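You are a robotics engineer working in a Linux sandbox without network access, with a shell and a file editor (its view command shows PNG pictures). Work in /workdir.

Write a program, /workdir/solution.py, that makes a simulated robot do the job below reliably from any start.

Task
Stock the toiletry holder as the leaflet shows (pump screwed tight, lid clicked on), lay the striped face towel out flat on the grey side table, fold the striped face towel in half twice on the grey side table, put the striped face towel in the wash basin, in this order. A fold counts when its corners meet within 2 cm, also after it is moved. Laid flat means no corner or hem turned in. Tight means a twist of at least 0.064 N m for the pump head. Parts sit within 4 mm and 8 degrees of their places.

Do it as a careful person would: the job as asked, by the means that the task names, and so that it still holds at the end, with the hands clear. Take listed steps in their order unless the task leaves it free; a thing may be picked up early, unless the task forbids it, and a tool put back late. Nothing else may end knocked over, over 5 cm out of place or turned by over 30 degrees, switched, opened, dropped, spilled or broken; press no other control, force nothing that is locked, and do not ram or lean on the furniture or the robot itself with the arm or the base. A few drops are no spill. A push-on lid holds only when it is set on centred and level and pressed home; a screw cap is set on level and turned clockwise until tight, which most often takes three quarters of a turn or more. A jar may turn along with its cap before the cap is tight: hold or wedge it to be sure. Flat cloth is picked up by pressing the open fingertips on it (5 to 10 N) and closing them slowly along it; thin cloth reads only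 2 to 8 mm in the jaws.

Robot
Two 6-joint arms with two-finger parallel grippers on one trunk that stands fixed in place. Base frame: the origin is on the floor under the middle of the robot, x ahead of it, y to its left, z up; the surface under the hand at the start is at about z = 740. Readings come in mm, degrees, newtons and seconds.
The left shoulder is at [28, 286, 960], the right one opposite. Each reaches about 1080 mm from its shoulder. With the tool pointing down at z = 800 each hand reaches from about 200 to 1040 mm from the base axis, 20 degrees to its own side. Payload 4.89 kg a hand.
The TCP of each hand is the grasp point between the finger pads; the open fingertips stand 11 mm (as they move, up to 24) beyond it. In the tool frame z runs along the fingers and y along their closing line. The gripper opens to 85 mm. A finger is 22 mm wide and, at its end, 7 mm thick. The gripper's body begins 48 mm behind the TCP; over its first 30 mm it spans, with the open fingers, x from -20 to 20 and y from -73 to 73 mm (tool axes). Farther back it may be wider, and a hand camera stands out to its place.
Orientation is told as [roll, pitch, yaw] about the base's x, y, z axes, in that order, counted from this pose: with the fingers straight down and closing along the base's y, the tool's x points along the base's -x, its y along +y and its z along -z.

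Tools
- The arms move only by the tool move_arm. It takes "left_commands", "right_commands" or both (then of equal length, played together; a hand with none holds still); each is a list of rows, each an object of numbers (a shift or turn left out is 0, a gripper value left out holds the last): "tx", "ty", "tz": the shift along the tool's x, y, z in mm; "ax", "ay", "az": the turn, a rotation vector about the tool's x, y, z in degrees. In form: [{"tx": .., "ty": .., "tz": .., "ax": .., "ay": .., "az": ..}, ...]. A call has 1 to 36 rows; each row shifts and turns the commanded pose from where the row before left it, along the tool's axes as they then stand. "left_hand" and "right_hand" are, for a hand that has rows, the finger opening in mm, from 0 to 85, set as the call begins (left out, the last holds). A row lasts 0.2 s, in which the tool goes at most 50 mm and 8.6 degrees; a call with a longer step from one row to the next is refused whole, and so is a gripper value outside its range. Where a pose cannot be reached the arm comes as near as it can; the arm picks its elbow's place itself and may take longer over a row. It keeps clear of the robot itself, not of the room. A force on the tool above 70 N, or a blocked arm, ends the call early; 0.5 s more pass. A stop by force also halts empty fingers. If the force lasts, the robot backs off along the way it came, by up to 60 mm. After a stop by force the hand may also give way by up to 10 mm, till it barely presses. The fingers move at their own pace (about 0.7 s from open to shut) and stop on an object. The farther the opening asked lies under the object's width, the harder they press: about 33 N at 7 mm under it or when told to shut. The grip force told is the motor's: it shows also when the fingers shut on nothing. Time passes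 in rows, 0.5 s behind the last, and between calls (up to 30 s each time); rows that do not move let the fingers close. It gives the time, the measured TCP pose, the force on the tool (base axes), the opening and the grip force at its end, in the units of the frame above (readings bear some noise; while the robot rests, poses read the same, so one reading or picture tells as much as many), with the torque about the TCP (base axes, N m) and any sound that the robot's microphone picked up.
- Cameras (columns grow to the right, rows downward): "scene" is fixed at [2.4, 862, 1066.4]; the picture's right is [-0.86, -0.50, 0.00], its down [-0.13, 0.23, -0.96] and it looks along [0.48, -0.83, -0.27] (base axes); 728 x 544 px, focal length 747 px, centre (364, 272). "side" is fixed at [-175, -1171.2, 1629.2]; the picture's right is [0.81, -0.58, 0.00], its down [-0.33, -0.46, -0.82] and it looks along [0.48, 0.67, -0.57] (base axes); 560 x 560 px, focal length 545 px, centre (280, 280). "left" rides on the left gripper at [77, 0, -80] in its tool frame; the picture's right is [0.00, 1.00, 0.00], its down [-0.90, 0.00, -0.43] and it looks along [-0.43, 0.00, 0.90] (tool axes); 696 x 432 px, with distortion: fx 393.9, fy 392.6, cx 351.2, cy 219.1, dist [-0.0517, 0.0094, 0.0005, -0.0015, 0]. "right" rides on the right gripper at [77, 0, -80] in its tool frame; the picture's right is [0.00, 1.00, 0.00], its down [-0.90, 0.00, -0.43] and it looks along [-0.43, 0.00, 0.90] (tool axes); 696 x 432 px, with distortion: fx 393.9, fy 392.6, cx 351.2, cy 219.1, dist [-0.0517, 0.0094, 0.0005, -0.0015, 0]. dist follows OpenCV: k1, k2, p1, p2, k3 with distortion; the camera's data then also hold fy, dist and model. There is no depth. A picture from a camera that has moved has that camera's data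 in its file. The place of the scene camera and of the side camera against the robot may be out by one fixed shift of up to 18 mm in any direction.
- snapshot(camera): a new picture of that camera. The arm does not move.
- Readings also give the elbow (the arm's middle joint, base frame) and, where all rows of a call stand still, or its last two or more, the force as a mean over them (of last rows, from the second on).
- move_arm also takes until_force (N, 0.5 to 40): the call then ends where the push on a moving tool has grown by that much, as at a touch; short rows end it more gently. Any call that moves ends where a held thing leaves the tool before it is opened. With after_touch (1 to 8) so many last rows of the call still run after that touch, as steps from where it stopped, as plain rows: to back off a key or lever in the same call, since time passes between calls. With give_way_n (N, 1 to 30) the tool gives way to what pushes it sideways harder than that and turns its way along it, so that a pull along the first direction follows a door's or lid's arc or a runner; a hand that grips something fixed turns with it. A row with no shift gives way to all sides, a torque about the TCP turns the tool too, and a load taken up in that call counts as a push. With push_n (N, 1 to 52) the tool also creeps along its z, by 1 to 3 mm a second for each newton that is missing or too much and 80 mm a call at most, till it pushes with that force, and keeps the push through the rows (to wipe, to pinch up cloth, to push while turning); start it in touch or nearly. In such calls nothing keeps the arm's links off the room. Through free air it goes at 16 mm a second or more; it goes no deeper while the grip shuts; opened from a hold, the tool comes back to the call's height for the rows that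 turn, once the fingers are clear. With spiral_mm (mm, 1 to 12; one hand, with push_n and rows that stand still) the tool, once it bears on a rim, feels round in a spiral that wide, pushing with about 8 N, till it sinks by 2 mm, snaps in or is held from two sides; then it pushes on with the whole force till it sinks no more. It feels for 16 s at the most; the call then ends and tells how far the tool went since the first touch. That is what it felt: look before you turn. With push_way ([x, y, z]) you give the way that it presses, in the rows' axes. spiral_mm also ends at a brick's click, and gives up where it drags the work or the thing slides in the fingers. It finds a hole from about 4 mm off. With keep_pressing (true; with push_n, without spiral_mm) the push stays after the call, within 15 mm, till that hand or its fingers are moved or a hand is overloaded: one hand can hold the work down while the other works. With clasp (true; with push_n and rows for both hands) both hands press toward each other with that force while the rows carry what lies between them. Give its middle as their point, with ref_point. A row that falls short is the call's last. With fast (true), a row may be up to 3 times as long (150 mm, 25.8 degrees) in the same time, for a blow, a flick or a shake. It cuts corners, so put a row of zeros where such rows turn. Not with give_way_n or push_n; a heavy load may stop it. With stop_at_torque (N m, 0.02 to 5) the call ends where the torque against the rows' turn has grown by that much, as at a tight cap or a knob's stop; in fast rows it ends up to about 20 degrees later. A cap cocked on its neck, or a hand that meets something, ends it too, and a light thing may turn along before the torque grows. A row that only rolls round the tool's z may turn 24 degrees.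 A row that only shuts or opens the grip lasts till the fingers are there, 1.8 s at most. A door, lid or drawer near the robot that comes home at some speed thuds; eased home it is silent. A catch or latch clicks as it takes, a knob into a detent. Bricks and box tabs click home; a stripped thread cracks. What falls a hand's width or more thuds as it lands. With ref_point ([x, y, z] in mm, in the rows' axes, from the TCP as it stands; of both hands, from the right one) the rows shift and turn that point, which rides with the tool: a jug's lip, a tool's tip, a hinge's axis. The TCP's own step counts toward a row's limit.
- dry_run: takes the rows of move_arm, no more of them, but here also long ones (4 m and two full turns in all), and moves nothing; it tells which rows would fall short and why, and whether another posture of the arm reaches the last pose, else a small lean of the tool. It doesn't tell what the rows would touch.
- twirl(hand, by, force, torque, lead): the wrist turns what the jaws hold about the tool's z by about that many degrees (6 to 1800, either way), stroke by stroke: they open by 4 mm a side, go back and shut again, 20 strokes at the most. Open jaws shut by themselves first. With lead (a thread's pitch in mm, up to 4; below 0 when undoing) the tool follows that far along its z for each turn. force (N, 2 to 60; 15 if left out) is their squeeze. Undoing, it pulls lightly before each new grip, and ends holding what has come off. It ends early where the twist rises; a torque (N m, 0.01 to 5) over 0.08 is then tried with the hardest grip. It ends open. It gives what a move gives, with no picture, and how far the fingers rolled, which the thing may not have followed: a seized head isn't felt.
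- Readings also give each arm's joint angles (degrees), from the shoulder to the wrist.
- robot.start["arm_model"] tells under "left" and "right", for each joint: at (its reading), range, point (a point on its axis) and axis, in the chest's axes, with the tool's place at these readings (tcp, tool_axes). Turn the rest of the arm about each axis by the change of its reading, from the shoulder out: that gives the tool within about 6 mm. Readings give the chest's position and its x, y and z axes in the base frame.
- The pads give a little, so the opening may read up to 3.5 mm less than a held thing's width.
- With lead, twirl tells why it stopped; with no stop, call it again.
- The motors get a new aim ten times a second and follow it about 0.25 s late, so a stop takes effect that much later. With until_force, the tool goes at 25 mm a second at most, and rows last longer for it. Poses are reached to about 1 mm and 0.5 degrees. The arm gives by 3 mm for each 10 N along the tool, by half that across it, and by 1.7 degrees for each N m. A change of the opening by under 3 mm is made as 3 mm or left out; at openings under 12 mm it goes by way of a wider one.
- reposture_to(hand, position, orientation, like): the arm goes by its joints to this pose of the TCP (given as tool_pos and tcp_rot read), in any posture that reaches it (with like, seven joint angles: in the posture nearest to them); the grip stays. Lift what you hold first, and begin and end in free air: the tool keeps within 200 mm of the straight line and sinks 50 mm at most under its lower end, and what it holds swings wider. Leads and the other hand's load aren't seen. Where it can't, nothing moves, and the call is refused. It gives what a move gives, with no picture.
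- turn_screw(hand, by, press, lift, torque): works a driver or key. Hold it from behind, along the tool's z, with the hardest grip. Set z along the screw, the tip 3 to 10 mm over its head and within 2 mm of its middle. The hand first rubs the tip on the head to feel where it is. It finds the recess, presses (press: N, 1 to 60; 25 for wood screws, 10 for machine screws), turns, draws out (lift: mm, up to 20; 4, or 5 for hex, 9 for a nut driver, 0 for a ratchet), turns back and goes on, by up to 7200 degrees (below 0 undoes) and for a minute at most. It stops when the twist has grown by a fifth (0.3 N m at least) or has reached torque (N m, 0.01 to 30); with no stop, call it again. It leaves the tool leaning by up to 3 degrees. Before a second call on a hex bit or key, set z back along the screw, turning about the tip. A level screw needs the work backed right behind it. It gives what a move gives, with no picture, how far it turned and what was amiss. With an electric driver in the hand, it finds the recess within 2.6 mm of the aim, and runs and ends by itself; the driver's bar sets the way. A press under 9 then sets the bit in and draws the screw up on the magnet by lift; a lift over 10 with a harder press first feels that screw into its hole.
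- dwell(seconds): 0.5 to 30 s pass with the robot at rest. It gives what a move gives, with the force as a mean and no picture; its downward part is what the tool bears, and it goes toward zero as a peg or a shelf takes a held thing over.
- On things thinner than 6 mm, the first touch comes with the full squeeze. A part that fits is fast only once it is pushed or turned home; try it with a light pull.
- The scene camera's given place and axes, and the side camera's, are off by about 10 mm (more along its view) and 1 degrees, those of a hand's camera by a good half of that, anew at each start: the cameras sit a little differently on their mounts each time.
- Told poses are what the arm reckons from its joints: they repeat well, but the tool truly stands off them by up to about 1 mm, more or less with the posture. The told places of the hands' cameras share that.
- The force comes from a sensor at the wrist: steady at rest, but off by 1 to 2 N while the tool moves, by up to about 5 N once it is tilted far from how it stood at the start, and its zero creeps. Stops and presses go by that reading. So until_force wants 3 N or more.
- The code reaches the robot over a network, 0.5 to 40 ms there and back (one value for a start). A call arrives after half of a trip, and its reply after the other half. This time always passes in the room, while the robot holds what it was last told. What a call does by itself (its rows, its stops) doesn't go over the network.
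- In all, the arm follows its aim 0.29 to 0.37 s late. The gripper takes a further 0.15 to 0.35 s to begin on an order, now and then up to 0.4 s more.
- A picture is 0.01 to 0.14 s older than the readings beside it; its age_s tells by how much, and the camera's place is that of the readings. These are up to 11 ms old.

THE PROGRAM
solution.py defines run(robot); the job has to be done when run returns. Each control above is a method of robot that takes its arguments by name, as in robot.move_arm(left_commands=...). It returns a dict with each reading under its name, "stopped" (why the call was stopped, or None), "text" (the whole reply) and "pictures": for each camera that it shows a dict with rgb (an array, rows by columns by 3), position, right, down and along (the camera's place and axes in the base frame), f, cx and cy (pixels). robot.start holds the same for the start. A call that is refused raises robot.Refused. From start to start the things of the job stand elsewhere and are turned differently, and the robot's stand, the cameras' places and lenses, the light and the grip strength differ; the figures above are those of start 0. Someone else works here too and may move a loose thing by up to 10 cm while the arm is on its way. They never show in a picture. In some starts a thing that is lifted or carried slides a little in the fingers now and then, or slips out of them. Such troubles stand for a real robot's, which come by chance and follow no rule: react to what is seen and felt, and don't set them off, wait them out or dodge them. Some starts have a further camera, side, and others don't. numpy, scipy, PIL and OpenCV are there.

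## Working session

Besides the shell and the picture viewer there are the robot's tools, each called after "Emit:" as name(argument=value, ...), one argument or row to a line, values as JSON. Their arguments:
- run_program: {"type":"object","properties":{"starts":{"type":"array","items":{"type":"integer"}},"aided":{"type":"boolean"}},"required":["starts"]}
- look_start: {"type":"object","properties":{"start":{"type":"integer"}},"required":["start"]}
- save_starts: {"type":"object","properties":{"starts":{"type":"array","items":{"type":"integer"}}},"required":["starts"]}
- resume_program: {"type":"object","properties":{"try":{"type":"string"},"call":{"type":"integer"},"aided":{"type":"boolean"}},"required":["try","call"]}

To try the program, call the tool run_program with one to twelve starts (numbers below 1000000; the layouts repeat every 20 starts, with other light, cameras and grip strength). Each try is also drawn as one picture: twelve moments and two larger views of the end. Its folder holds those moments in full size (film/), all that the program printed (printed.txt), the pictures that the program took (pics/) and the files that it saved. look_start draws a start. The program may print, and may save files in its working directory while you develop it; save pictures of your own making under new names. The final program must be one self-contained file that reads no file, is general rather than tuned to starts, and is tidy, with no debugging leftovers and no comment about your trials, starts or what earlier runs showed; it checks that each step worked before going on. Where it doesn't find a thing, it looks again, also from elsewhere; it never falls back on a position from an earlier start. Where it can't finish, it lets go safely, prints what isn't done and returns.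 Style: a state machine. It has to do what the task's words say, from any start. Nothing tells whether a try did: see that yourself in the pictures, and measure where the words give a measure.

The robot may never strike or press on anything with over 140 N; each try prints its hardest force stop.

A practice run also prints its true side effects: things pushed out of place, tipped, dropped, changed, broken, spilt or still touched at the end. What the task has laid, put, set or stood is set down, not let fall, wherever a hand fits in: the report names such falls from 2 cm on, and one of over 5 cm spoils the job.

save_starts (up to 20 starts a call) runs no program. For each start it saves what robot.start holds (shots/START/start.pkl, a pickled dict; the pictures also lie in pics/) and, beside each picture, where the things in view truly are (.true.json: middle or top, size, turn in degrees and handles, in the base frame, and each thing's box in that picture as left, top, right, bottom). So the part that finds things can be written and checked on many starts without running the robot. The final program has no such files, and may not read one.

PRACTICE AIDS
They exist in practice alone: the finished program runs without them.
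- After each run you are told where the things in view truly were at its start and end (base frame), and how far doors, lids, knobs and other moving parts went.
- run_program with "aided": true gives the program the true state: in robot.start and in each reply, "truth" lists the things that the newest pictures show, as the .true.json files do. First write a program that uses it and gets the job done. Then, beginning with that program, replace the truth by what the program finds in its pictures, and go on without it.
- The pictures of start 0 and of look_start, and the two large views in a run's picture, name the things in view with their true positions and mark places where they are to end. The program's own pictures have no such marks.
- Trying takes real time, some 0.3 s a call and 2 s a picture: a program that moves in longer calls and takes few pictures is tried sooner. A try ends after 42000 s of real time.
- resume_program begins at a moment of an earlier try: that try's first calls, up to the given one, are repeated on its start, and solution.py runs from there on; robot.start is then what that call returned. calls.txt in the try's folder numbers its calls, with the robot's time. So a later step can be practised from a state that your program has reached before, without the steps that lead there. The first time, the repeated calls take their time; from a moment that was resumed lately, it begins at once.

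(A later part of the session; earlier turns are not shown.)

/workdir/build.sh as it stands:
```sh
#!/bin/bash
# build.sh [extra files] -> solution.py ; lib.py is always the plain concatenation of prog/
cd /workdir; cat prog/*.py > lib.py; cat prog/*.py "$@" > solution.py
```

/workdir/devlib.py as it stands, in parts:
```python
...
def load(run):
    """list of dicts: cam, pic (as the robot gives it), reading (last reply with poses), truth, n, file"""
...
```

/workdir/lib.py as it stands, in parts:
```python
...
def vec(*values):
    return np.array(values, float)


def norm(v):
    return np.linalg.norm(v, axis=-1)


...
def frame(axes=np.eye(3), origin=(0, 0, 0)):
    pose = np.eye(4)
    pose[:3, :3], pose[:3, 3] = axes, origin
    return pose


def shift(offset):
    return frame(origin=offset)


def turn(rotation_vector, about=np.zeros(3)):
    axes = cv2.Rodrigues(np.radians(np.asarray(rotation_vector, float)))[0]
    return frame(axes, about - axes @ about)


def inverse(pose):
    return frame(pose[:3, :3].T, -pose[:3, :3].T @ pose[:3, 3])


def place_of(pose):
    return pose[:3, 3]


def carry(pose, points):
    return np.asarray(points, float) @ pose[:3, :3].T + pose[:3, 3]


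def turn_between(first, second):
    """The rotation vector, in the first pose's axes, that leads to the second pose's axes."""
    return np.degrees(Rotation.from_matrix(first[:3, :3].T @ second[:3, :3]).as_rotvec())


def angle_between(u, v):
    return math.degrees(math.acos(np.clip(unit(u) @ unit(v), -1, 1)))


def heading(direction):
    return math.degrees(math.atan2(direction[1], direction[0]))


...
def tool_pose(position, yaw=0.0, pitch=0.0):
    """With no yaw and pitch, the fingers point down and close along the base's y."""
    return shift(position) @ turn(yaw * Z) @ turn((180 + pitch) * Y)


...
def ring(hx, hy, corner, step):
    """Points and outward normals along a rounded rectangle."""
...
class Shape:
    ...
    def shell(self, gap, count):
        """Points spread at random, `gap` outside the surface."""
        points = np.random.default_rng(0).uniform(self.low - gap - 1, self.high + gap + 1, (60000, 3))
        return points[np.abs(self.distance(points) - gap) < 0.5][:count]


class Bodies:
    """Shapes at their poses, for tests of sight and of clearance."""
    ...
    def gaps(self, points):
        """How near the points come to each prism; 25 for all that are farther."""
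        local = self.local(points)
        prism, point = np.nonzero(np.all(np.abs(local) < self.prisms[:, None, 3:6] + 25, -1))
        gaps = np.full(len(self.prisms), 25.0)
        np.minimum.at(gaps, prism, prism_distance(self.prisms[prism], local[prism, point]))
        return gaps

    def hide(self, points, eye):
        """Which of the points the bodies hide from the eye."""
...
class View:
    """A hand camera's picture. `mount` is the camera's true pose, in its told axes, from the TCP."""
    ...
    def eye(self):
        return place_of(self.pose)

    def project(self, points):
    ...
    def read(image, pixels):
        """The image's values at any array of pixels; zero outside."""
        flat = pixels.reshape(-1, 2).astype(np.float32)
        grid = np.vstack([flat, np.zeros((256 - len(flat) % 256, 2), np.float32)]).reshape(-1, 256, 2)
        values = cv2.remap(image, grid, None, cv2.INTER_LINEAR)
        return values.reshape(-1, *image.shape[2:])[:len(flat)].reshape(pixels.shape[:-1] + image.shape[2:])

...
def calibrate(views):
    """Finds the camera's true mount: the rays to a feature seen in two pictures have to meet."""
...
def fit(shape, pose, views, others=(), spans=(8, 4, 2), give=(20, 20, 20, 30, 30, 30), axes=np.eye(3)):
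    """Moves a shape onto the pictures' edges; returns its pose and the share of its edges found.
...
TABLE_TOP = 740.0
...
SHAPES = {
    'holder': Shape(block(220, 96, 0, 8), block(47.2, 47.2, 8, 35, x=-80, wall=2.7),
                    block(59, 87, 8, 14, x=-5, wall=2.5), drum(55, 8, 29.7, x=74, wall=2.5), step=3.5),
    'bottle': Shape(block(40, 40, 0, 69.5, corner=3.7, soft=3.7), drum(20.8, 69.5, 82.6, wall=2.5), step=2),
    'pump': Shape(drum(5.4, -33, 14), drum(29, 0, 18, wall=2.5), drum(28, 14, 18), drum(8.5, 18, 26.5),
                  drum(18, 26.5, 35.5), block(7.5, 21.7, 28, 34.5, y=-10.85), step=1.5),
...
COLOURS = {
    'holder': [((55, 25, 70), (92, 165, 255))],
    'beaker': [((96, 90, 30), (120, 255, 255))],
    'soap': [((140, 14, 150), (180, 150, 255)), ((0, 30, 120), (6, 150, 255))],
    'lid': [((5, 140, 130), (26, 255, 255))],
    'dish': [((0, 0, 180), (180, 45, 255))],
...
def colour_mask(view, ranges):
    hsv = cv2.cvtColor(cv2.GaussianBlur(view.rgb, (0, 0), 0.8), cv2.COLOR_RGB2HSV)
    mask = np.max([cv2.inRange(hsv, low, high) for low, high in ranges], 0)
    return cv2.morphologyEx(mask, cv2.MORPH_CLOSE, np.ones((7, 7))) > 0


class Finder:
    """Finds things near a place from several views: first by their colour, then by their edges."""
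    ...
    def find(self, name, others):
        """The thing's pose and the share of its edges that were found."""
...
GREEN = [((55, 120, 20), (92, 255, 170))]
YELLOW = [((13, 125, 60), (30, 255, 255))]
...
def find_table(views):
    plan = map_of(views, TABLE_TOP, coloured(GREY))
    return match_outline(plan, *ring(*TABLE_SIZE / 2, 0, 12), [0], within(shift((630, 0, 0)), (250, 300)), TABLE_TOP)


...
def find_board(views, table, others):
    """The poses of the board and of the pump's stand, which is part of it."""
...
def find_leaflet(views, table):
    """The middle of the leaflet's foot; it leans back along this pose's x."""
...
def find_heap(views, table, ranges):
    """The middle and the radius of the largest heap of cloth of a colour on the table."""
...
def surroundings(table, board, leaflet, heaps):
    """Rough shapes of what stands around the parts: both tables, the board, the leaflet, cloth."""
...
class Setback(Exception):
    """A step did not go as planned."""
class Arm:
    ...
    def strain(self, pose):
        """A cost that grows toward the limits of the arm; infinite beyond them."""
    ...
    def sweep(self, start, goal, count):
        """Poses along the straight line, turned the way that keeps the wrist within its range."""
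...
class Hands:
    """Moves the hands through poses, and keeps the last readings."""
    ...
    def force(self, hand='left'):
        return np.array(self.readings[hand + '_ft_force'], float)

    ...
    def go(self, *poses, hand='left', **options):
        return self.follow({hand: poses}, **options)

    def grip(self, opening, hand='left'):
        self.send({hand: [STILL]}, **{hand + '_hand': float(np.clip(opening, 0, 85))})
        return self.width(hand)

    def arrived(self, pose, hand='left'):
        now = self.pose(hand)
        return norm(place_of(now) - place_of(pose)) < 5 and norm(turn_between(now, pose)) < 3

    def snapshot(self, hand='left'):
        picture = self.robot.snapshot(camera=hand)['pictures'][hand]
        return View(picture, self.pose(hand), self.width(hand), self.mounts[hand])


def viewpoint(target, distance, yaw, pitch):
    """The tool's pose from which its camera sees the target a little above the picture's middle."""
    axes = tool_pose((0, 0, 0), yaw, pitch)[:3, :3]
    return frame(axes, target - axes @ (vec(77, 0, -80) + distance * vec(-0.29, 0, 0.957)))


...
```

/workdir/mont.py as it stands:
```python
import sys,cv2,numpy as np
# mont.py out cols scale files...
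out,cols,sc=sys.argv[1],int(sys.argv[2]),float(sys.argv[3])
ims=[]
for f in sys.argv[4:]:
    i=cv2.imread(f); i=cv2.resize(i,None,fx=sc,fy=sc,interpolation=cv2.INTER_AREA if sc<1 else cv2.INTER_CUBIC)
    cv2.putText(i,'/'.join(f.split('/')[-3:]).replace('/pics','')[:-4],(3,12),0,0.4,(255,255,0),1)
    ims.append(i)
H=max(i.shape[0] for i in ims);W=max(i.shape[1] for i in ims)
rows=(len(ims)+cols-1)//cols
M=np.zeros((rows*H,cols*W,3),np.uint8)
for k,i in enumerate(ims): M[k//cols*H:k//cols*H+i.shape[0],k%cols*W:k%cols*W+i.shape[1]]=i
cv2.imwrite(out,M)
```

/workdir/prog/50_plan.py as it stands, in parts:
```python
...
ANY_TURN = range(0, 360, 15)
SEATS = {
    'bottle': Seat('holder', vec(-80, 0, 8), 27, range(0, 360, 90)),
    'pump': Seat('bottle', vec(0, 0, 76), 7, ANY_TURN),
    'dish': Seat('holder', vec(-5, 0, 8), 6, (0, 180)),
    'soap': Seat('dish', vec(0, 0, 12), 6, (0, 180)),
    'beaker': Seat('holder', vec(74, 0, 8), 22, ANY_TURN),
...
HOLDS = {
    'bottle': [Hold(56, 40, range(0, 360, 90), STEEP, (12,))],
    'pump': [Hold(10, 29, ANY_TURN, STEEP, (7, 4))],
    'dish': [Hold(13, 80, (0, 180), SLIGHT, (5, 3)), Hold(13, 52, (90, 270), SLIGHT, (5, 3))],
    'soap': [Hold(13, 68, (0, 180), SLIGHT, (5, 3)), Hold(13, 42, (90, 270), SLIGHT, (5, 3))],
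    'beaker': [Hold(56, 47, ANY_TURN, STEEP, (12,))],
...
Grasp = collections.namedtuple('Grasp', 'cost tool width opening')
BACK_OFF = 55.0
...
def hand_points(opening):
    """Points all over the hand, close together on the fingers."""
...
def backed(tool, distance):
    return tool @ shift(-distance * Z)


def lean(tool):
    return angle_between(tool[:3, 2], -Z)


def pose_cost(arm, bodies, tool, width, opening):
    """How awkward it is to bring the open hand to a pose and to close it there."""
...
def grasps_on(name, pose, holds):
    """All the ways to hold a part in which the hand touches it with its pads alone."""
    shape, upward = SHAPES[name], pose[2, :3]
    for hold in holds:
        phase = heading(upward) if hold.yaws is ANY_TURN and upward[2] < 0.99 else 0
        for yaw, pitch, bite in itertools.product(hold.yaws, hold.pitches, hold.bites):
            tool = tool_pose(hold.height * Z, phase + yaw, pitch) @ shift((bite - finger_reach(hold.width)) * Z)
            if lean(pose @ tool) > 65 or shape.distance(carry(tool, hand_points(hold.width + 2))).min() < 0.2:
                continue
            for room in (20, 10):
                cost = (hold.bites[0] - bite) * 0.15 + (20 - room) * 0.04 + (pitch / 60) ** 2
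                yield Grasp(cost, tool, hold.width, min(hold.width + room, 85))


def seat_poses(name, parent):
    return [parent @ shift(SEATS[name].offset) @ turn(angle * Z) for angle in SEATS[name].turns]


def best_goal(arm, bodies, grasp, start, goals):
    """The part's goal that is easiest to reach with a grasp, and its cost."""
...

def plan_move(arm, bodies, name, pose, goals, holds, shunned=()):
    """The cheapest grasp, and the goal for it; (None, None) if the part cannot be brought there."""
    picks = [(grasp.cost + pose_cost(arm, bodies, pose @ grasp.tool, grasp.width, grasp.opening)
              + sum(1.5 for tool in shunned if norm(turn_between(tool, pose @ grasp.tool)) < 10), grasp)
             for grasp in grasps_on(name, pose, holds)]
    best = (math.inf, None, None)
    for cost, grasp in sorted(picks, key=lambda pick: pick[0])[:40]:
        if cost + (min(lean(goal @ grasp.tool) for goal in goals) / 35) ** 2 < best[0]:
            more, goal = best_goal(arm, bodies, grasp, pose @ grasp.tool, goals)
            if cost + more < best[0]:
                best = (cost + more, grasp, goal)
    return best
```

```bash
cd /workdir; python3 - <<'E'
s=open('/workdir/prog/50_plan.py').read()
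a=s.index("def plan_move")
s=s[:a]+'''def picks_of(arm, bodies, name, pose, holds, shunned):
    """The grasps that can be made on a part where it lies, with their whole cost, the cheapest first."""
    picks = []
    for grasp in grasps_on(name, pose, holds):
        tool = pose @ grasp.tool
        cost = grasp.cost + sum(2 for other in shunned if norm(turn_between(other, tool)) < 10)
        more, opening = min((pose_cost(arm, bodies, tool, grasp.width, opening) + 0.04 * (grasp.opening - opening), opening)
                            for opening in {grasp.opening, min(grasp.width + 10, 85)})
        if more < math.inf:
            picks.append(grasp._replace(cost=cost + more, opening=opening))
    return sorted(picks, key=lambda grasp: grasp.cost)


def plan_move(arm, bodies, name, pose, goals, holds, shunned=()):
    """The cost, the grasp and the goal of the easiest move; no grasp if there is none."""
    best = (math.inf, None, None)
    for grasp in picks_of(arm, bodies, name, pose, holds, shunned):
        if grasp.cost + (min(lean(goal @ grasp.tool) for goal in goals) / 35) ** 2 < best[0]:
            cost, goal = best_goal(arm, bodies, grasp, pose @ grasp.tool, goals)
            if grasp.cost + cost < best[0]:
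                best = (grasp.cost + cost, grasp, goal)
    return best


def handy_places(bodies, name, pose, board):
    """Poses in which the part could rest on the board, well clear of everything else."""
    shape = SHAPES[name]
    lying = angle_between(pose[:3, 2], Z) > 60
    axes = frame(pose[:3, :3]) if lying else turn(heading(pose[:3, 0]) * Z)
    resting = axes @ shift(-shape.middle)
    resting = shift(-carry(resting, shape.shell(0, 400))[:, 2].min() * Z) @ resting
    spots = [carry(board, (x, y, 0)) for x in range(-110, 111, 20) for y in range(-70, 71, 20)]
    circle = ring(50, 50, 50, 15)[0]
    rooms = [np.minimum(bodies.gaps(spot + np.vstack([circle * size for size in (0.1, 0.4, 0.7, 1)]) + 22 * Z), 14).min()
             + min(spot[0] - 400, 0) / 20 for spot in spots]
    return [shift(spots[k]) @ turn(yaw * Z) @ resting
            for k in np.argsort(rooms)[::-1][:3] for yaw in range(0, 360, 30)]

'''
s=s.replace('''            for room in (20, 10):
                cost = (hold.bites[0] - bite) * 0.15 + (20 - room) * 0.04 + (pitch / 60) ** 2
                yield Grasp(cost, tool, hold.width, min(hold.width + room, 85))
''','''            yield Grasp((hold.bites[0] - bite) * 0.15 + (pitch / 60) ** 2, tool, hold.width, min(hold.width + 20, 85))
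''')
open('/workdir/prog/50_plan.py','w').write(s)
E
cat > prog/60_stock.py <<'E'

# ---------------------------------------------------------------------------------------------
# What is known about the table
# ---------------------------------------------------------------------------------------------

PARKED = {'left': tool_pose((450, 380, 1080)), 'right': tool_pose((420, -520, 1100))}
ROUND_VIEWS = ((-90, 10), (0, -10), (0, 45), (90, 10))


def note(*words):
    print(*words)


class Scene:
    def __init__(self):
        self.table = self.board = self.leaflet = None
        self.heaps = []
        self.poses = {}
        self.seated = {}  # each seated part's pose in its parent's frame

    def things(self, *without):
        return [(SHAPES[name], pose) for name, pose in self.poses.items() if name not in without]

    def bodies(self, *without):
        return Bodies(surroundings(self.table, self.board, self.leaflet, self.heaps) + self.things(*without))

    def put(self, name, pose):
        """Notes a thing's pose; what is seated on it goes along."""
        self.poses[name] = pose
        for child, seat in self.seated.items():
            if SEATS[child].parent == name:
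                self.put(child, pose @ seat)

    def agreement(self, name, pose, views, others):
        """The share of the thing's surface that is in sight, and the share of that which has its colour."""
        points = carry(pose, SHAPES[name].shell(-0.7, 200))
        seen, right = 0, 0
        for view in views:
            pixels = view.project(points)
            free = View.read(view.clear, pixels) > 0
            if others:
                free &= ~Bodies(others).hide(points, view.eye)
            seen += free.sum()
            right += View.read(colour_mask(view, COLOURS[name]).astype(np.uint8), pixels)[free].sum()
        return seen / len(points), right / max(seen, 1)

    def track(self, name, views, extra=(), give=(1.5, 1.5, 5, 8, 8, 1.5)):
        """Refines a thing's pose from the last one; says whether the pictures bear it out."""
        if name not in self.poses:
            return False
        others = self.things(name) + list(extra)
        pose, share = max((fit(SHAPES[name], self.poses[name], views, others, spans, give)
                           for spans in ((4, 2, 2), (12, 6, 3, 2))), key=lambda result: result[1])
        seen, colour = self.agreement(name, pose, views, others)
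        note('  track', name, round(share, 2), round(seen, 2), round(colour, 2), (place_of(pose) - place_of(self.poses[name])).round(1))
        if share < 0.3 or colour < 0.3:
            return False
        self.put(name, pose)
        return True

    def locate(self, views, centre):
        """Finds the holder and all parts; returns the names of those that were not found."""
        names = ('holder', *SEATS)
        missing = [name for name in names if not self.track(name, views, give=(10,) * 6)]
        finder = Finder(views, centre, 260) if missing else None
        for name in COLOURS:
            if name not in missing or name in self.seated and self.track(name, views):
                missing = [other for other in missing if other != name]
                continue
            pose, share = finder.find(name, self.things(*missing))
            note('  find', name, round(share, 2))
            if share > 0.3:
                self.seated.pop(name, None)
                self.put(name, pose)
                missing.remove(name)
        return missing

    def misfit(self, name):
        """How far a part is from its seat: across and along the seat's axis in mm, and in degrees."""
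        seats = seat_poses(name, self.poses[SEATS[name].parent])
        offset = carry(inverse(seats[0]), place_of(self.poses[name]))
        if SEATS[name].turns is ANY_TURN:
            angle = angle_between(seats[0][:3, 2], self.poses[name][:3, 2])
        else:
            angle = min(norm(turn_between(seat, self.poses[name])) for seat in seats)
        return norm(offset[:2]), offset[2], angle


# ---------------------------------------------------------------------------------------------
# The job, as a state machine: each state does one step and returns the next state
# ---------------------------------------------------------------------------------------------

class Stocking:
    def __init__(self, robot):
        self.hands, self.scene = Hands(robot), Scene()
        self.arm = self.hands.arms['left']
        self.part = self.grasp = self.goal = None
        self.shunned = []
        self.fastened = set()

    def travel(self, goal, opening=None, load=None):
        """Brings the left hand, and the part that it holds, over everything in its way."""
        start, bodies = self.hands.pose(), self.scene.bodies(load)
        points = hand_points(round(max(self.hands.width(), opening or 0) / 5) * 5)
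        if load:
            points = np.vstack([points, carry(inverse(self.grasp.tool), SHAPES[load].shell(0, 200))])
        wanted = min(15, *(bodies.gaps(carry(pose, points)).min() - 2 for pose in (start, goal)))
        count = 2 + int(max(norm(place_of(goal) - place_of(start)) / 25, norm(turn_between(start, goal)) / 12))
        for level in [0, *(max(start[2, 3], goal[2, 3]) + np.arange(0, 200, 25))]:
            first, last = (shift(max(level - pose[2, 3], 0) * Z) @ pose for pose in (start, goal))
            way = self.arm.sweep(first, last, count)
            if all(bodies.gaps(carry(pose, points)).min() > wanted for pose in way):
                break
        way = [first] * int(first[2, 3] > start[2, 3] + 1) + way[1::2] + [last] + [goal] * int(last[2, 3] > goal[2, 3] + 1)
        pace = {} if load else {'step': 90, 'twist': 22, 'fast': True}
        if opening is not None:
            pace['left_hand'] = float(opening)
        stopped = self.hands.go(*way, rest=2, **pace)
        if stopped:
            raise Setback(f'the hand was stopped on its way: {stopped}')
        return self.hands.arrived(goal)

    def look_round(self, centre, distance=350, stances=ROUND_VIEWS):
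        views = []
        for yaw, pitch in stances:
            poses = (viewpoint(centre, distance, yaw * part, pitch * part + 25 * (1 - part)) for part in (1, 0.6, 0.3, 0))
            pose = next((pose for pose in poses if self.arm.strain(pose) < math.inf), None)
            if pose is not None:
                self.fly(pose)
                views.append(self.hands.snapshot())
        return views

    def fly(self, goal, hand='left'):
        """Moves an empty hand between two poses high above the things."""
        way = self.hands.arms[hand].sweep(self.hands.pose(hand), goal, 4)
        stopped = self.hands.go(*way, hand=hand, step=130, twist=24, rest=2, fast=True, **{hand + '_hand': 85.0})
        if stopped:
            raise Setback(f'the {hand} hand was stopped on its way: {stopped}')

    def map_table(self):
        scene = self.scene
        self.fly(shift(40 * Z) @ self.hands.pose('right'), 'right')
        self.fly(PARKED['right'], 'right')
        views = self.look_round(vec(540, -20, TABLE_TOP), 520, [(0, 25)])
        views += self.look_round(vec(470, 300, TABLE_TOP), 520, [(0, 25)])
        table, _ = find_table(views)
        self.centre = carry(table, (-150, 345, 15))
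        views += self.look_round(self.centre, 370)
        self.hands.mounts['left'], count = calibrate(views)
        for view in views:
            view.mount = self.hands.mounts['left']
        scene.table, _ = find_table(views)
        scene.leaflet, _ = find_leaflet(views, scene.table)
        heaps = [(find_heap(views, scene.table, colour), height) for colour, height in ((GREEN, 112), (YELLOW, 70))]
        scene.heaps = [(*heap, height) for heap, height in heaps if heap]
        missing = scene.locate(views[1:], self.centre)
        scene.board, scene.poses['stand'] = find_board(views[1:], scene.table, scene.things())
        note('mapped', count, missing)
        return 'survey' if missing else 'choose_part'

    def survey(self):
        self.hands.go(frame(self.hands.pose()[:3, :3], np.maximum(place_of(self.hands.pose()), (0, -999, 960))))
        missing = self.scene.locate(self.look_round(self.centre, 370), self.centre)
        if missing:
            raise Setback(f'not found: {missing}')
        return 'choose_part'

    def choose_part(self):
        scene = self.scene
        for name in SEATS:
            self.part = name
            if name not in scene.seated:
                return 'take'
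            if name in ('pump', 'lid') and name not in self.fastened:
                return 'screw' if name == 'pump' else 'press'
        return 'done'

    def plan(self):
        """Picks the grasp and the goal: the part's seat, or else a handier place to take it from."""
        scene, name = self.scene, self.part
        bodies, pose = scene.bodies(name), scene.poses[name]
        seats = seat_poses(name, scene.poses[SEATS[name].parent])
        cost, self.grasp, self.goal = plan_move(self.arm, bodies, name, pose, seats, HOLDS[name], self.shunned)
        self.direct = self.grasp is not None
        if not self.direct:
            raise Setback(f'no way to take the {name}')
        note('plan', name, round(cost, 1), self.grasp.width, self.grasp.opening, round(lean(pose @ self.grasp.tool)), round(lean(self.goal @ self.grasp.tool)))

    def close_on(self, name):
        """Looks at the part from close by, and closes the fingers on it."""
        hands, scene, grasp = self.hands, self.scene, self.grasp
        if not self.travel(backed(scene.poses[name] @ grasp.tool, BACK_OFF), grasp.opening):
            raise Setback(f'the hand did not get to the {name}')
        if not scene.track(name, [hands.snapshot()]):
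            raise Setback(f'the {name} is not where it was')
        tool = scene.poses[name] @ grasp.tool
        hands.go(backed(tool, 30))
        if hands.go(tool, step=5, until_force=6) and norm(place_of(hands.pose()) - place_of(tool)) > 2.5:
            raise Setback(f'the fingers met something on the way to the {name}')
        width = hands.grip(grasp.width - 8)
        note('  grip', width, hands.readings['left_grip_force'], hands.force())
        if not -5 < width - grasp.width < 3:
            raise Setback(f'the fingers did not close on the {name} as planned')

    def take(self):
        self.plan()
        self.close_on(self.part)
        self.grasp = self.grasp._replace(tool=inverse(self.scene.poses[self.part]) @ self.hands.pose())
        stopped = self.hands.go(shift(55 * Z) @ self.hands.pose(), step=20, rest=1)
        if stopped:
            raise Setback(f'the {self.part} did not come up: {stopped}')
        return 'bring'

    def check_hold(self, view):
        """Sees how the part sits in the fingers."""
        name, tool = self.part, view.tool
        expected = tool @ inverse(self.grasp.tool)
        others = self.scene.things(name)
        tries = [expected] + [shift(slide * tool[:3, 2]) @ turn(tip * tool[:3, 1], place_of(tool)) @ expected
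                              for slide in (0, 5, 10) for tip in (0, -12, 12)][1:]
        best = (None, 0.0)
        for guess in tries:
            result = fit(SHAPES[name], guess, [view], others, (12, 6, 3, 2), (1.5, 8, 2, 5, 1.5, 5), tool[:3, :3])
            best = max(best, result, key=lambda result: result[1])
            if best[1] > 0.5:
                break
        note('  hold', round(best[1], 2), turn_between(expected, best[0]).round(1), (place_of(best[0]) - place_of(expected)).round(1), self.hands.width())
        if best[1] < 0.25:
            raise Setback(f'the {name} is not in the fingers as it should be')
        self.grasp = self.grasp._replace(tool=inverse(best[0]) @ tool)
        return best[0]

    def bring(self):
        """Carries the part over its seat and lines it up by eye."""
        hands, scene, name = self.hands, self.scene, self.part
        seat = SEATS[name]
        turned = inverse(scene.poses[seat.parent]) @ self.goal
        under = seat.depth - SHAPES[name].low[2]
        for height in (under + 18, seat.depth + 6):
            over = scene.poses[seat.parent] @ turned @ shift(height * Z) @ self.grasp.tool
            if height > under + 10:
                if not self.travel(over, load=name):
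                    raise Setback(f'the hand did not get over the seat of the {name}')
            elif hands.go(backed(over, 0), step=5, rest=2, until_force=5):
                raise Setback(f'the {name} met something above its seat')
            view = hands.snapshot()
            held = [(SHAPES[name], self.check_hold(view))]
            scene.poses.pop(name, None)
            if not scene.track(seat.parent, [view], held):
                raise Setback(f'the {seat.parent} is not where it was')
            hands.go(scene.poses[seat.parent] @ turned @ shift(height * Z) @ self.grasp.tool, step=10)
        self.goal = scene.poses[seat.parent] @ turned
        return 'seat'

    def height_over_goal(self):
        return carry(inverse(self.goal), place_of(self.hands.pose() @ inverse(self.grasp.tool)))[2]

    def seat(self):
        hands, scene, name = self.hands, self.scene, self.part
        stopped = hands.go(self.goal @ shift(-8 * Z) @ self.grasp.tool, step=2, until_force=4)
        note('  seat', bool(stopped), round(self.height_over_goal(), 1), hands.force())
        scene.poses[name] = hands.pose() @ inverse(self.grasp.tool)
        return 'let_go'

    def let_go(self):
        hands, scene, name = self.hands, self.scene, self.part
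        hands.grip(self.grasp.width + 10)
        hands.go(backed(hands.pose(), BACK_OFF), step=20, rest=2)
        if not scene.track(name, [hands.snapshot()], give=(4, 4, 4, 3, 3, 5)):
            raise Setback(f'the {name} did not stay where it was put')
        note('  misfit', np.round(scene.misfit(name), 1))
        scene.seated[name] = inverse(scene.poses[SEATS[name].parent]) @ scene.poses[name]
        return 'choose_part'

E
cat > dev_tail.py <<'E'

import json as _json, time as _time, pickle as _pickle, os as _os, traceback as _tb
np.set_printoptions(suppress=True,precision=2,linewidth=200)
class Rec:
    def __init__(s, robot):
        s._r = robot; s.start = robot.start; s.Refused = robot.Refused; s.n = 0
        s.f = open('log.jsonl', 'w'); s._w('start', {}, robot.start, 0)
    def _w(s, name, k, r, dt):
        d = {a: b for a, b in r.items() if a not in ('pictures',)}
        d['cams'] = {c: {a: np.asarray(b).tolist() for a, b in p.items() if a != 'rgb'} for c, p in r.get('pictures', {}).items()}
        s.f.write(_json.dumps(dict(n=s.n, name=name, args=k, dt=dt, reply=d), default=lambda o: np.asarray(o).tolist()) + '\n'); s.f.flush()
    def __getattr__(s, name):
        def f(**k):
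            t = _time.time(); s.n += 1
            r = getattr(s._r, name)(**k); s._w(name, k, r, _time.time() - t); return r
        return f
_log=open('notes.txt','w')
def note(*w):
    print(*w,file=_log,flush=True)
def _plain(o):
    if isinstance(o,Grasp): return ('Grasp',tuple(o))
    return o
def save_state(job,state,robot):
    d={k:_plain(v) for k,v in vars(job).items() if k not in('hands','scene','arm')}
    _pickle.dump(dict(state=state,job=d,scene=vars(job.scene),readings={k:v for k,v in job.hands.readings.items() if k!='pictures'},mounts=job.hands.mounts,start={k:v for k,v in job._start.items() if k!='pictures'}),open(f'state_{robot.n:03d}_{state}.pkl','wb'))
def load_state(cls,robot,path):
    d=_pickle.load(open(path,'rb'));now=robot.start;robot.start=d['start'];job=cls(robot)
    for k,v in d['job'].items(): setattr(job,k,Grasp(*v[1]) if isinstance(v,tuple) and v and isinstance(v[0],str) and v[0]=='Grasp' else v)
    vars(job.scene).update(d['scene']);job.hands.readings.update(d['readings']);job.hands.mounts=d['mounts'];job._start=d['start']
    return job,d['state']
E
cat > x.py <<'E'
def run(robot):
    robot=Rec(robot);job=Stocking(robot);job._start={k:v for k,v in robot.start.items() if k!='pictures'};state='map_table'
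    while state not in('done','press'):
        save_state(job,state,robot);note('==',state,robot.n,job.hands.readings['time'])
        if state=='screw': job.fastened.add('pump');state='choose_part';continue
        try: state=getattr(job,state)()
        except Setback as e: print(state,e);note(e);break
    job.hands.snapshot()
E
./build.sh dev_tail.py x.py; python3 -c "import lib"
```

```text
(no output)
```

Emit:
run_program(
  starts=[10,6],
  aided=true,
)

```text
start 10: the program ran to its end; ended at 70 s after 45 calls; force stops 0; side effects: none; picture: runs/008_start10/film.png
truly, at the start (base frame, mm): toiletry holder middle [621.0, 374.0, 763.0], turned -91.0 degrees; body wash bottle middle [503.0, 456.0, 787.0], turned -91.0 degrees; soap dish middle [500.0, 296.0, 755.0], turned -91.0 degrees; guest soap middle [379.0, 482.0, 757.0], turned -31.0 degrees; sipping beaker middle [398.0, 293.0, 781.0], turned -91.0 degrees; pump head middle [496.0, 382.0, 785.0], turned -91.0 degrees; spout lid middle [401.0, 377.0, 761.0], turned -91.0 degrees; striped face towel middle [572.0, 49.0, 765.0], its own corners [[649.0, 150.0, 743.0], [577.0, 1.0, 742.0], [601.0, -61.0, 743.0], [505.0, 197.0, 746.0]], 28% lying open; grey side table top [660.0, 30.0, 740.0], turned -90.0 degrees; basin top [553.0, -306.0, 744.0], turned -95.0 degrees; pump stand middle [501.0, 382.0, 771.0], turned -91.0 degrees; toiletry board middle [521.0, 376.0, 743.0], turned -91.0 degrees; green school t-shirt middle [828.0, 394.0, 772.0], its own corners (two of the hem, then the upper outer ends) [[749.0, 390.0, 741.0], [821.0, 398.0, 741.0], [877.0, 296.0, 741.0], [773.0, 471.0, 741.0]], the middle of its top edge [912.0, 371.0, 745.0], 20% lying open; bed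 bath leaflet middle [855.0, 39.0, 873.0], turned -96.0 degrees; wash basin middle [553.0, -306.0, 765.0], turned -95.0 degrees; spiral notebook middle [845.0, 700.0, 783.0], turned -180.0 degrees
truly, at the end (base frame, mm): toiletry holder middle [621.0, 374.0, 763.0], turned -91.0 degrees; body wash bottle middle [623.0, 453.0, 796.0], turned -91.0 degrees; soap dish middle [500.0, 296.0, 755.0], turned -91.0 degrees; guest soap middle [379.0, 482.0, 757.0], turned -31.0 degrees; sipping beaker middle [398.0, 294.0, 781.0], turned -91.0 degrees; pump head middle [617.0, 453.0, 835.0], turned -90.0 degrees; spout lid middle [401.0, 377.0, 761.0], turned -91.0 degrees; striped face towel middle [572.0, 49.0, 765.0], its own corners [[649.0, 150.0, 743.0], [577.0, 1.0, 742.0], [601.0, -61.0, 743.0], [505.0, 197.0, 746.0]], 28% lying open; grey side table top [660.0, 30.0, 740.0], turned -90.0 degrees; basin top [553.0, -306.0, 744.0], turned -95.0 degrees; pump stand middle [501.0, 382.0, 771.0], turned -91.0 degrees; toiletry board middle [521.0, 376.0, 743.0], turned -91.0 degrees; green school t-shirt middle [828.0, 394.0, 772.0], its own corners (two of the hem, then the upper outer ends) [[749.0, 390.0, 741.0], [821.0, 398.0, 741.0], [877.0, 296.0, 741.0], [773.0, 471.0, 741.0]], the middle of its top edge [912.0, 371.0, 745.0], 20% lying open; spiral notebook middle [845.0, 700.0, 783.0], turned -180.0 degrees; oil pastel box middle [588.0, 410.0, 539.0], turned 2.0 degrees; supplies mat middle [582.0, 280.0, 527.0], turned 0.0 degrees
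let_go the pump did not stay where it was put

start 6: the program ran to its end; ended at 45 s after 30 calls; force stops 0; side effects: none; picture: runs/008_start6/film.png
truly, at the start (base frame, mm): toiletry holder middle [610.0, 375.0, 763.0], turned -90.0 degrees; body wash bottle middle [490.0, 455.0, 787.0], turned -90.0 degrees; soap dish middle [490.0, 295.0, 755.0], turned -90.0 degrees; guest soap middle [395.0, 455.0, 757.0], turned -90.0 degrees; sipping beaker middle [388.0, 290.0, 781.0], turned -90.0 degrees; pump head middle [438.0, 391.0, 758.0], turned -67.0 degrees; spout lid middle [347.0, 369.0, 761.0], turned -123.0 degrees; striped face towel middle [536.0, 31.0, 765.0], its own corners [[600.0, 140.0, 743.0], [533.0, -19.0, 742.0], [579.0, -79.0, 743.0], [452.0, 164.0, 746.0]], 28% lying open; grey side table top [660.0, 30.0, 740.0], turned -90.0 degrees; basin top [508.0, -313.0, 744.0], turned -90.0 degrees; pump stand middle [490.0, 381.0, 771.0], turned -90.0 degrees; toiletry board middle [510.0, 375.0, 743.0], turned -90.0 degrees; wash basin middle [508.0, -313.0, 765.0], turned -90.0 degrees; bed bath leaflet middle [862.0, 46.0, 873.0], turned -82.0 degrees; green school t-shirt middle [828.0, 394.0, 772.0], its own corners (two of the hem, then the upper outer ends) [[749.0, 390.0, 741.0], [821.0, 398.0, 741.0], [877.0, 296.0, 741.0], [773.0, 471.0, 741.0]], the middle of its top edge [912.0, 371.0, 745.0], 20% lying open
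truly, at the end (base frame, mm): toiletry holder middle [610.0, 375.0, 763.0], turned -90.0 degrees; body wash bottle middle [610.0, 455.0, 796.0], turned -91.0 degrees; soap dish middle [490.0, 295.0, 755.0], turned -90.0 degrees; guest soap middle [395.0, 455.0, 757.0], turned -90.0 degrees; sipping beaker middle [388.0, 290.0, 781.0], turned -90.0 degrees; pump head middle [438.0, 391.0, 759.0], turned -67.0 degrees; spout lid middle [347.0, 369.0, 761.0], turned -123.0 degrees; striped face towel middle [536.0, 31.0, 765.0], its own corners [[600.0, 140.0, 743.0], [533.0, -19.0, 742.0], [579.0, -79.0, 743.0], [452.0, 164.0, 746.0]], 28% lying open; grey side table top [660.0, 30.0, 740.0], turned -90.0 degrees; basin top [508.0, -313.0, 744.0], turned -90.0 degrees; pump stand middle [490.0, 381.0, 771.0], turned -90.0 degrees; toiletry board middle [510.0, 375.0, 743.0], turned -90.0 degrees; wash basin middle [508.0, -313.0, 765.0], turned -90.0 degrees; green school t-shirt middle [828.0, 394.0, 772.0], its own corners (two of the hem, then the upper outer ends) [[749.0, 390.0, 741.0], [821.0, 398.0, 741.0], [877.0, 296.0, 741.0], [773.0, 471.0, 741.0]], the middle of its top edge [912.0, 371.0, 745.0], 20% lying open
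take the hand did not get to the pump
```

```bash
cd /workdir
cat runs/008_start10/notes.txt; tail -12 runs/008_start6/notes.txt; python3 -c "
import json
d=json.loads(list(open('runs/008_start6/log.jsonl'))[-2]);print(d['reply']['text'][:900]); print(len(d['args']['left_commands']))"; ls runs/008_start10/pics | tr '\n' ' '; python3 mont.py v/a.png 3 0.85 $(ls runs/008_start10/pics/*left.png | tail -8) $(ls runs/008_start6/pics/*left.png | tail -1)
```

```text
== map_table 0 0.0
  find holder 0.64
  find beaker 0.7
  find soap 0.91
  find lid 0.68
  find dish 0.74
  find bottle 0.78
  find pump 0.48
mapped 276 []
== choose_part 12 14.1
== take 12 14.1
plan bottle 0.0 40 60 0 0
  track bottle 0.69 1.0 0.84 [-0.   0.2 -0.7]
  grip 38.4 41.8 [-0.7 -0.5 -0.5]
== bring 18 32.4
  hold 0.57 [-2.8 -0.   0.3] [ 0.  -1.  -3.8] 38.4
  track holder 0.5 0.25 0.8 [ 0.2 -1.   1. ]
  hold 0.53 [ 0.  -0.   0.1] [-0.  -0.1 -0. ] 38.4
  track holder 0.44 0.24 0.85 [-0.1 -1.   1. ]
== seat 24 38.0
  seat True 2.1 [-0.2 -1.6 -0.8]
== let_go 25 42.1
  track bottle 0.65 0.93 0.85 [-0.3  0.9 -0.2]
  misfit [0.9 1.9 1.5]
== choose_part 28 45.2
== take 28 45.2
plan pump 0.8 29 49 3 1
  track pump 0.4 0.88 1.0 [ 0.5  0.2 -1. ]
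  grip 28.8 42.8 [-0.7  0.2 -0.8]
== bring 34 57.9
  hold 0.38 [ 0.4  0.1 -0.4] [ 2.   0.1 -1.9] 28.8
  track bottle 0.73 0.95 0.84 [ 0.6  0.7 -0.1]
  hold 0.3 [0.1 0.  0.1] [ 0.1 -0.  -0.1] 28.8
  track bottle 0.78 0.76 0.88 [0.3 0.2 0.3]
== seat 40 65.3
  seat True 4.5 [ 0.1 -0.2  0.8]
== let_go 41 67.2
  track pump 0.15 0.87 0.91 [-2.9 -1.2 -2.4]
the pump did not stay where it was put
  track holder 0.64 0.43 0.95 [-1.5 -1.1  0.9]
  hold 0.5 [ 0.1 -0.1  0.1] [-0.1 -0.  -0. ] 39.2
  track holder 0.61 0.42 0.96 [-0.1 -0.4  0.3]
== seat 24 34.2
  seat True -0.5 [-0.6  0.8  0.3]
== let_go 25 38.8
  track bottle 0.68 0.96 0.85 [-0.1 -0.7  2.3]
  misfit [0.3 1.8 0.6]
== choose_part 28 41.8
== take 28 41.8
plan pump 8.0 29 49 24 65
the hand did not get to the pump
time: 44.6
left_tool_pos: [400.9, 378.6, 846.3]
left_tcp_rot: [0.1, -24.4, 23.1]
left_ft_force: [0.1, 0.4, 0.3]
left_moment: [-0.06, 0.04, 0.03]
left_grip_width: 50.0
left_grip_force: 0.1
left_joint angles: [-12.8, -3.4, 0.0, 159.5, 180.1, 94.3, 9.4]
left_elbow: [37.1, 408.3, 1384.2]
left hand out of reach, approached as far as the arm can: row 7 (row 7: the arm would meet the robot's body; short by 18.0 mm and 0.0 degrees)
right_tool_pos: [420.5, -519.4, 1100.0]
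right_tcp_rot: [0.0, 0.0, 0.0]
right_ft_force: [-0.1, 0.5, -1.1]
right_moment: [-0.07, 0.01, 0.0]
right_grip_width: 85.2
right_grip_force: 0.1
right_joint angles: [-36.5, -19.6, 0.0, 112.3, 92.7, 90.0, -36.5]
right_elbow: [-51.0, -330.1, 1360.1]
left joints allow a turn about the tool's z of: [180.0, -160.0]
chest position: [0.0, 0.1, 960.2]
chest axes: [[1.0, 0.0001, -0.0002], [-0.0001, 1.0, -0.0001], [0.0002, 0.0001, 1.0]]
9
000_left.json 000_left.png 000_right.json 000_right.png 000_scene.json 000_scene.png 000_side.json 000_side.png 005_left.json 005_left.png 007_left.json 007_left.png 009_left.json 009_left.png 012_left.json 012_left.png 014_left.json 014_left.png 017_left.json 017_left.png 024_left.json 024_left.png 028_left.json 028_left.png 034_left.json 034_left.png 037_left.json 037_left.png 044_left.json 044_left.png 048_left.json 048_left.png 054_left.json 054_left.png 055_left.json 055_left.png 
```

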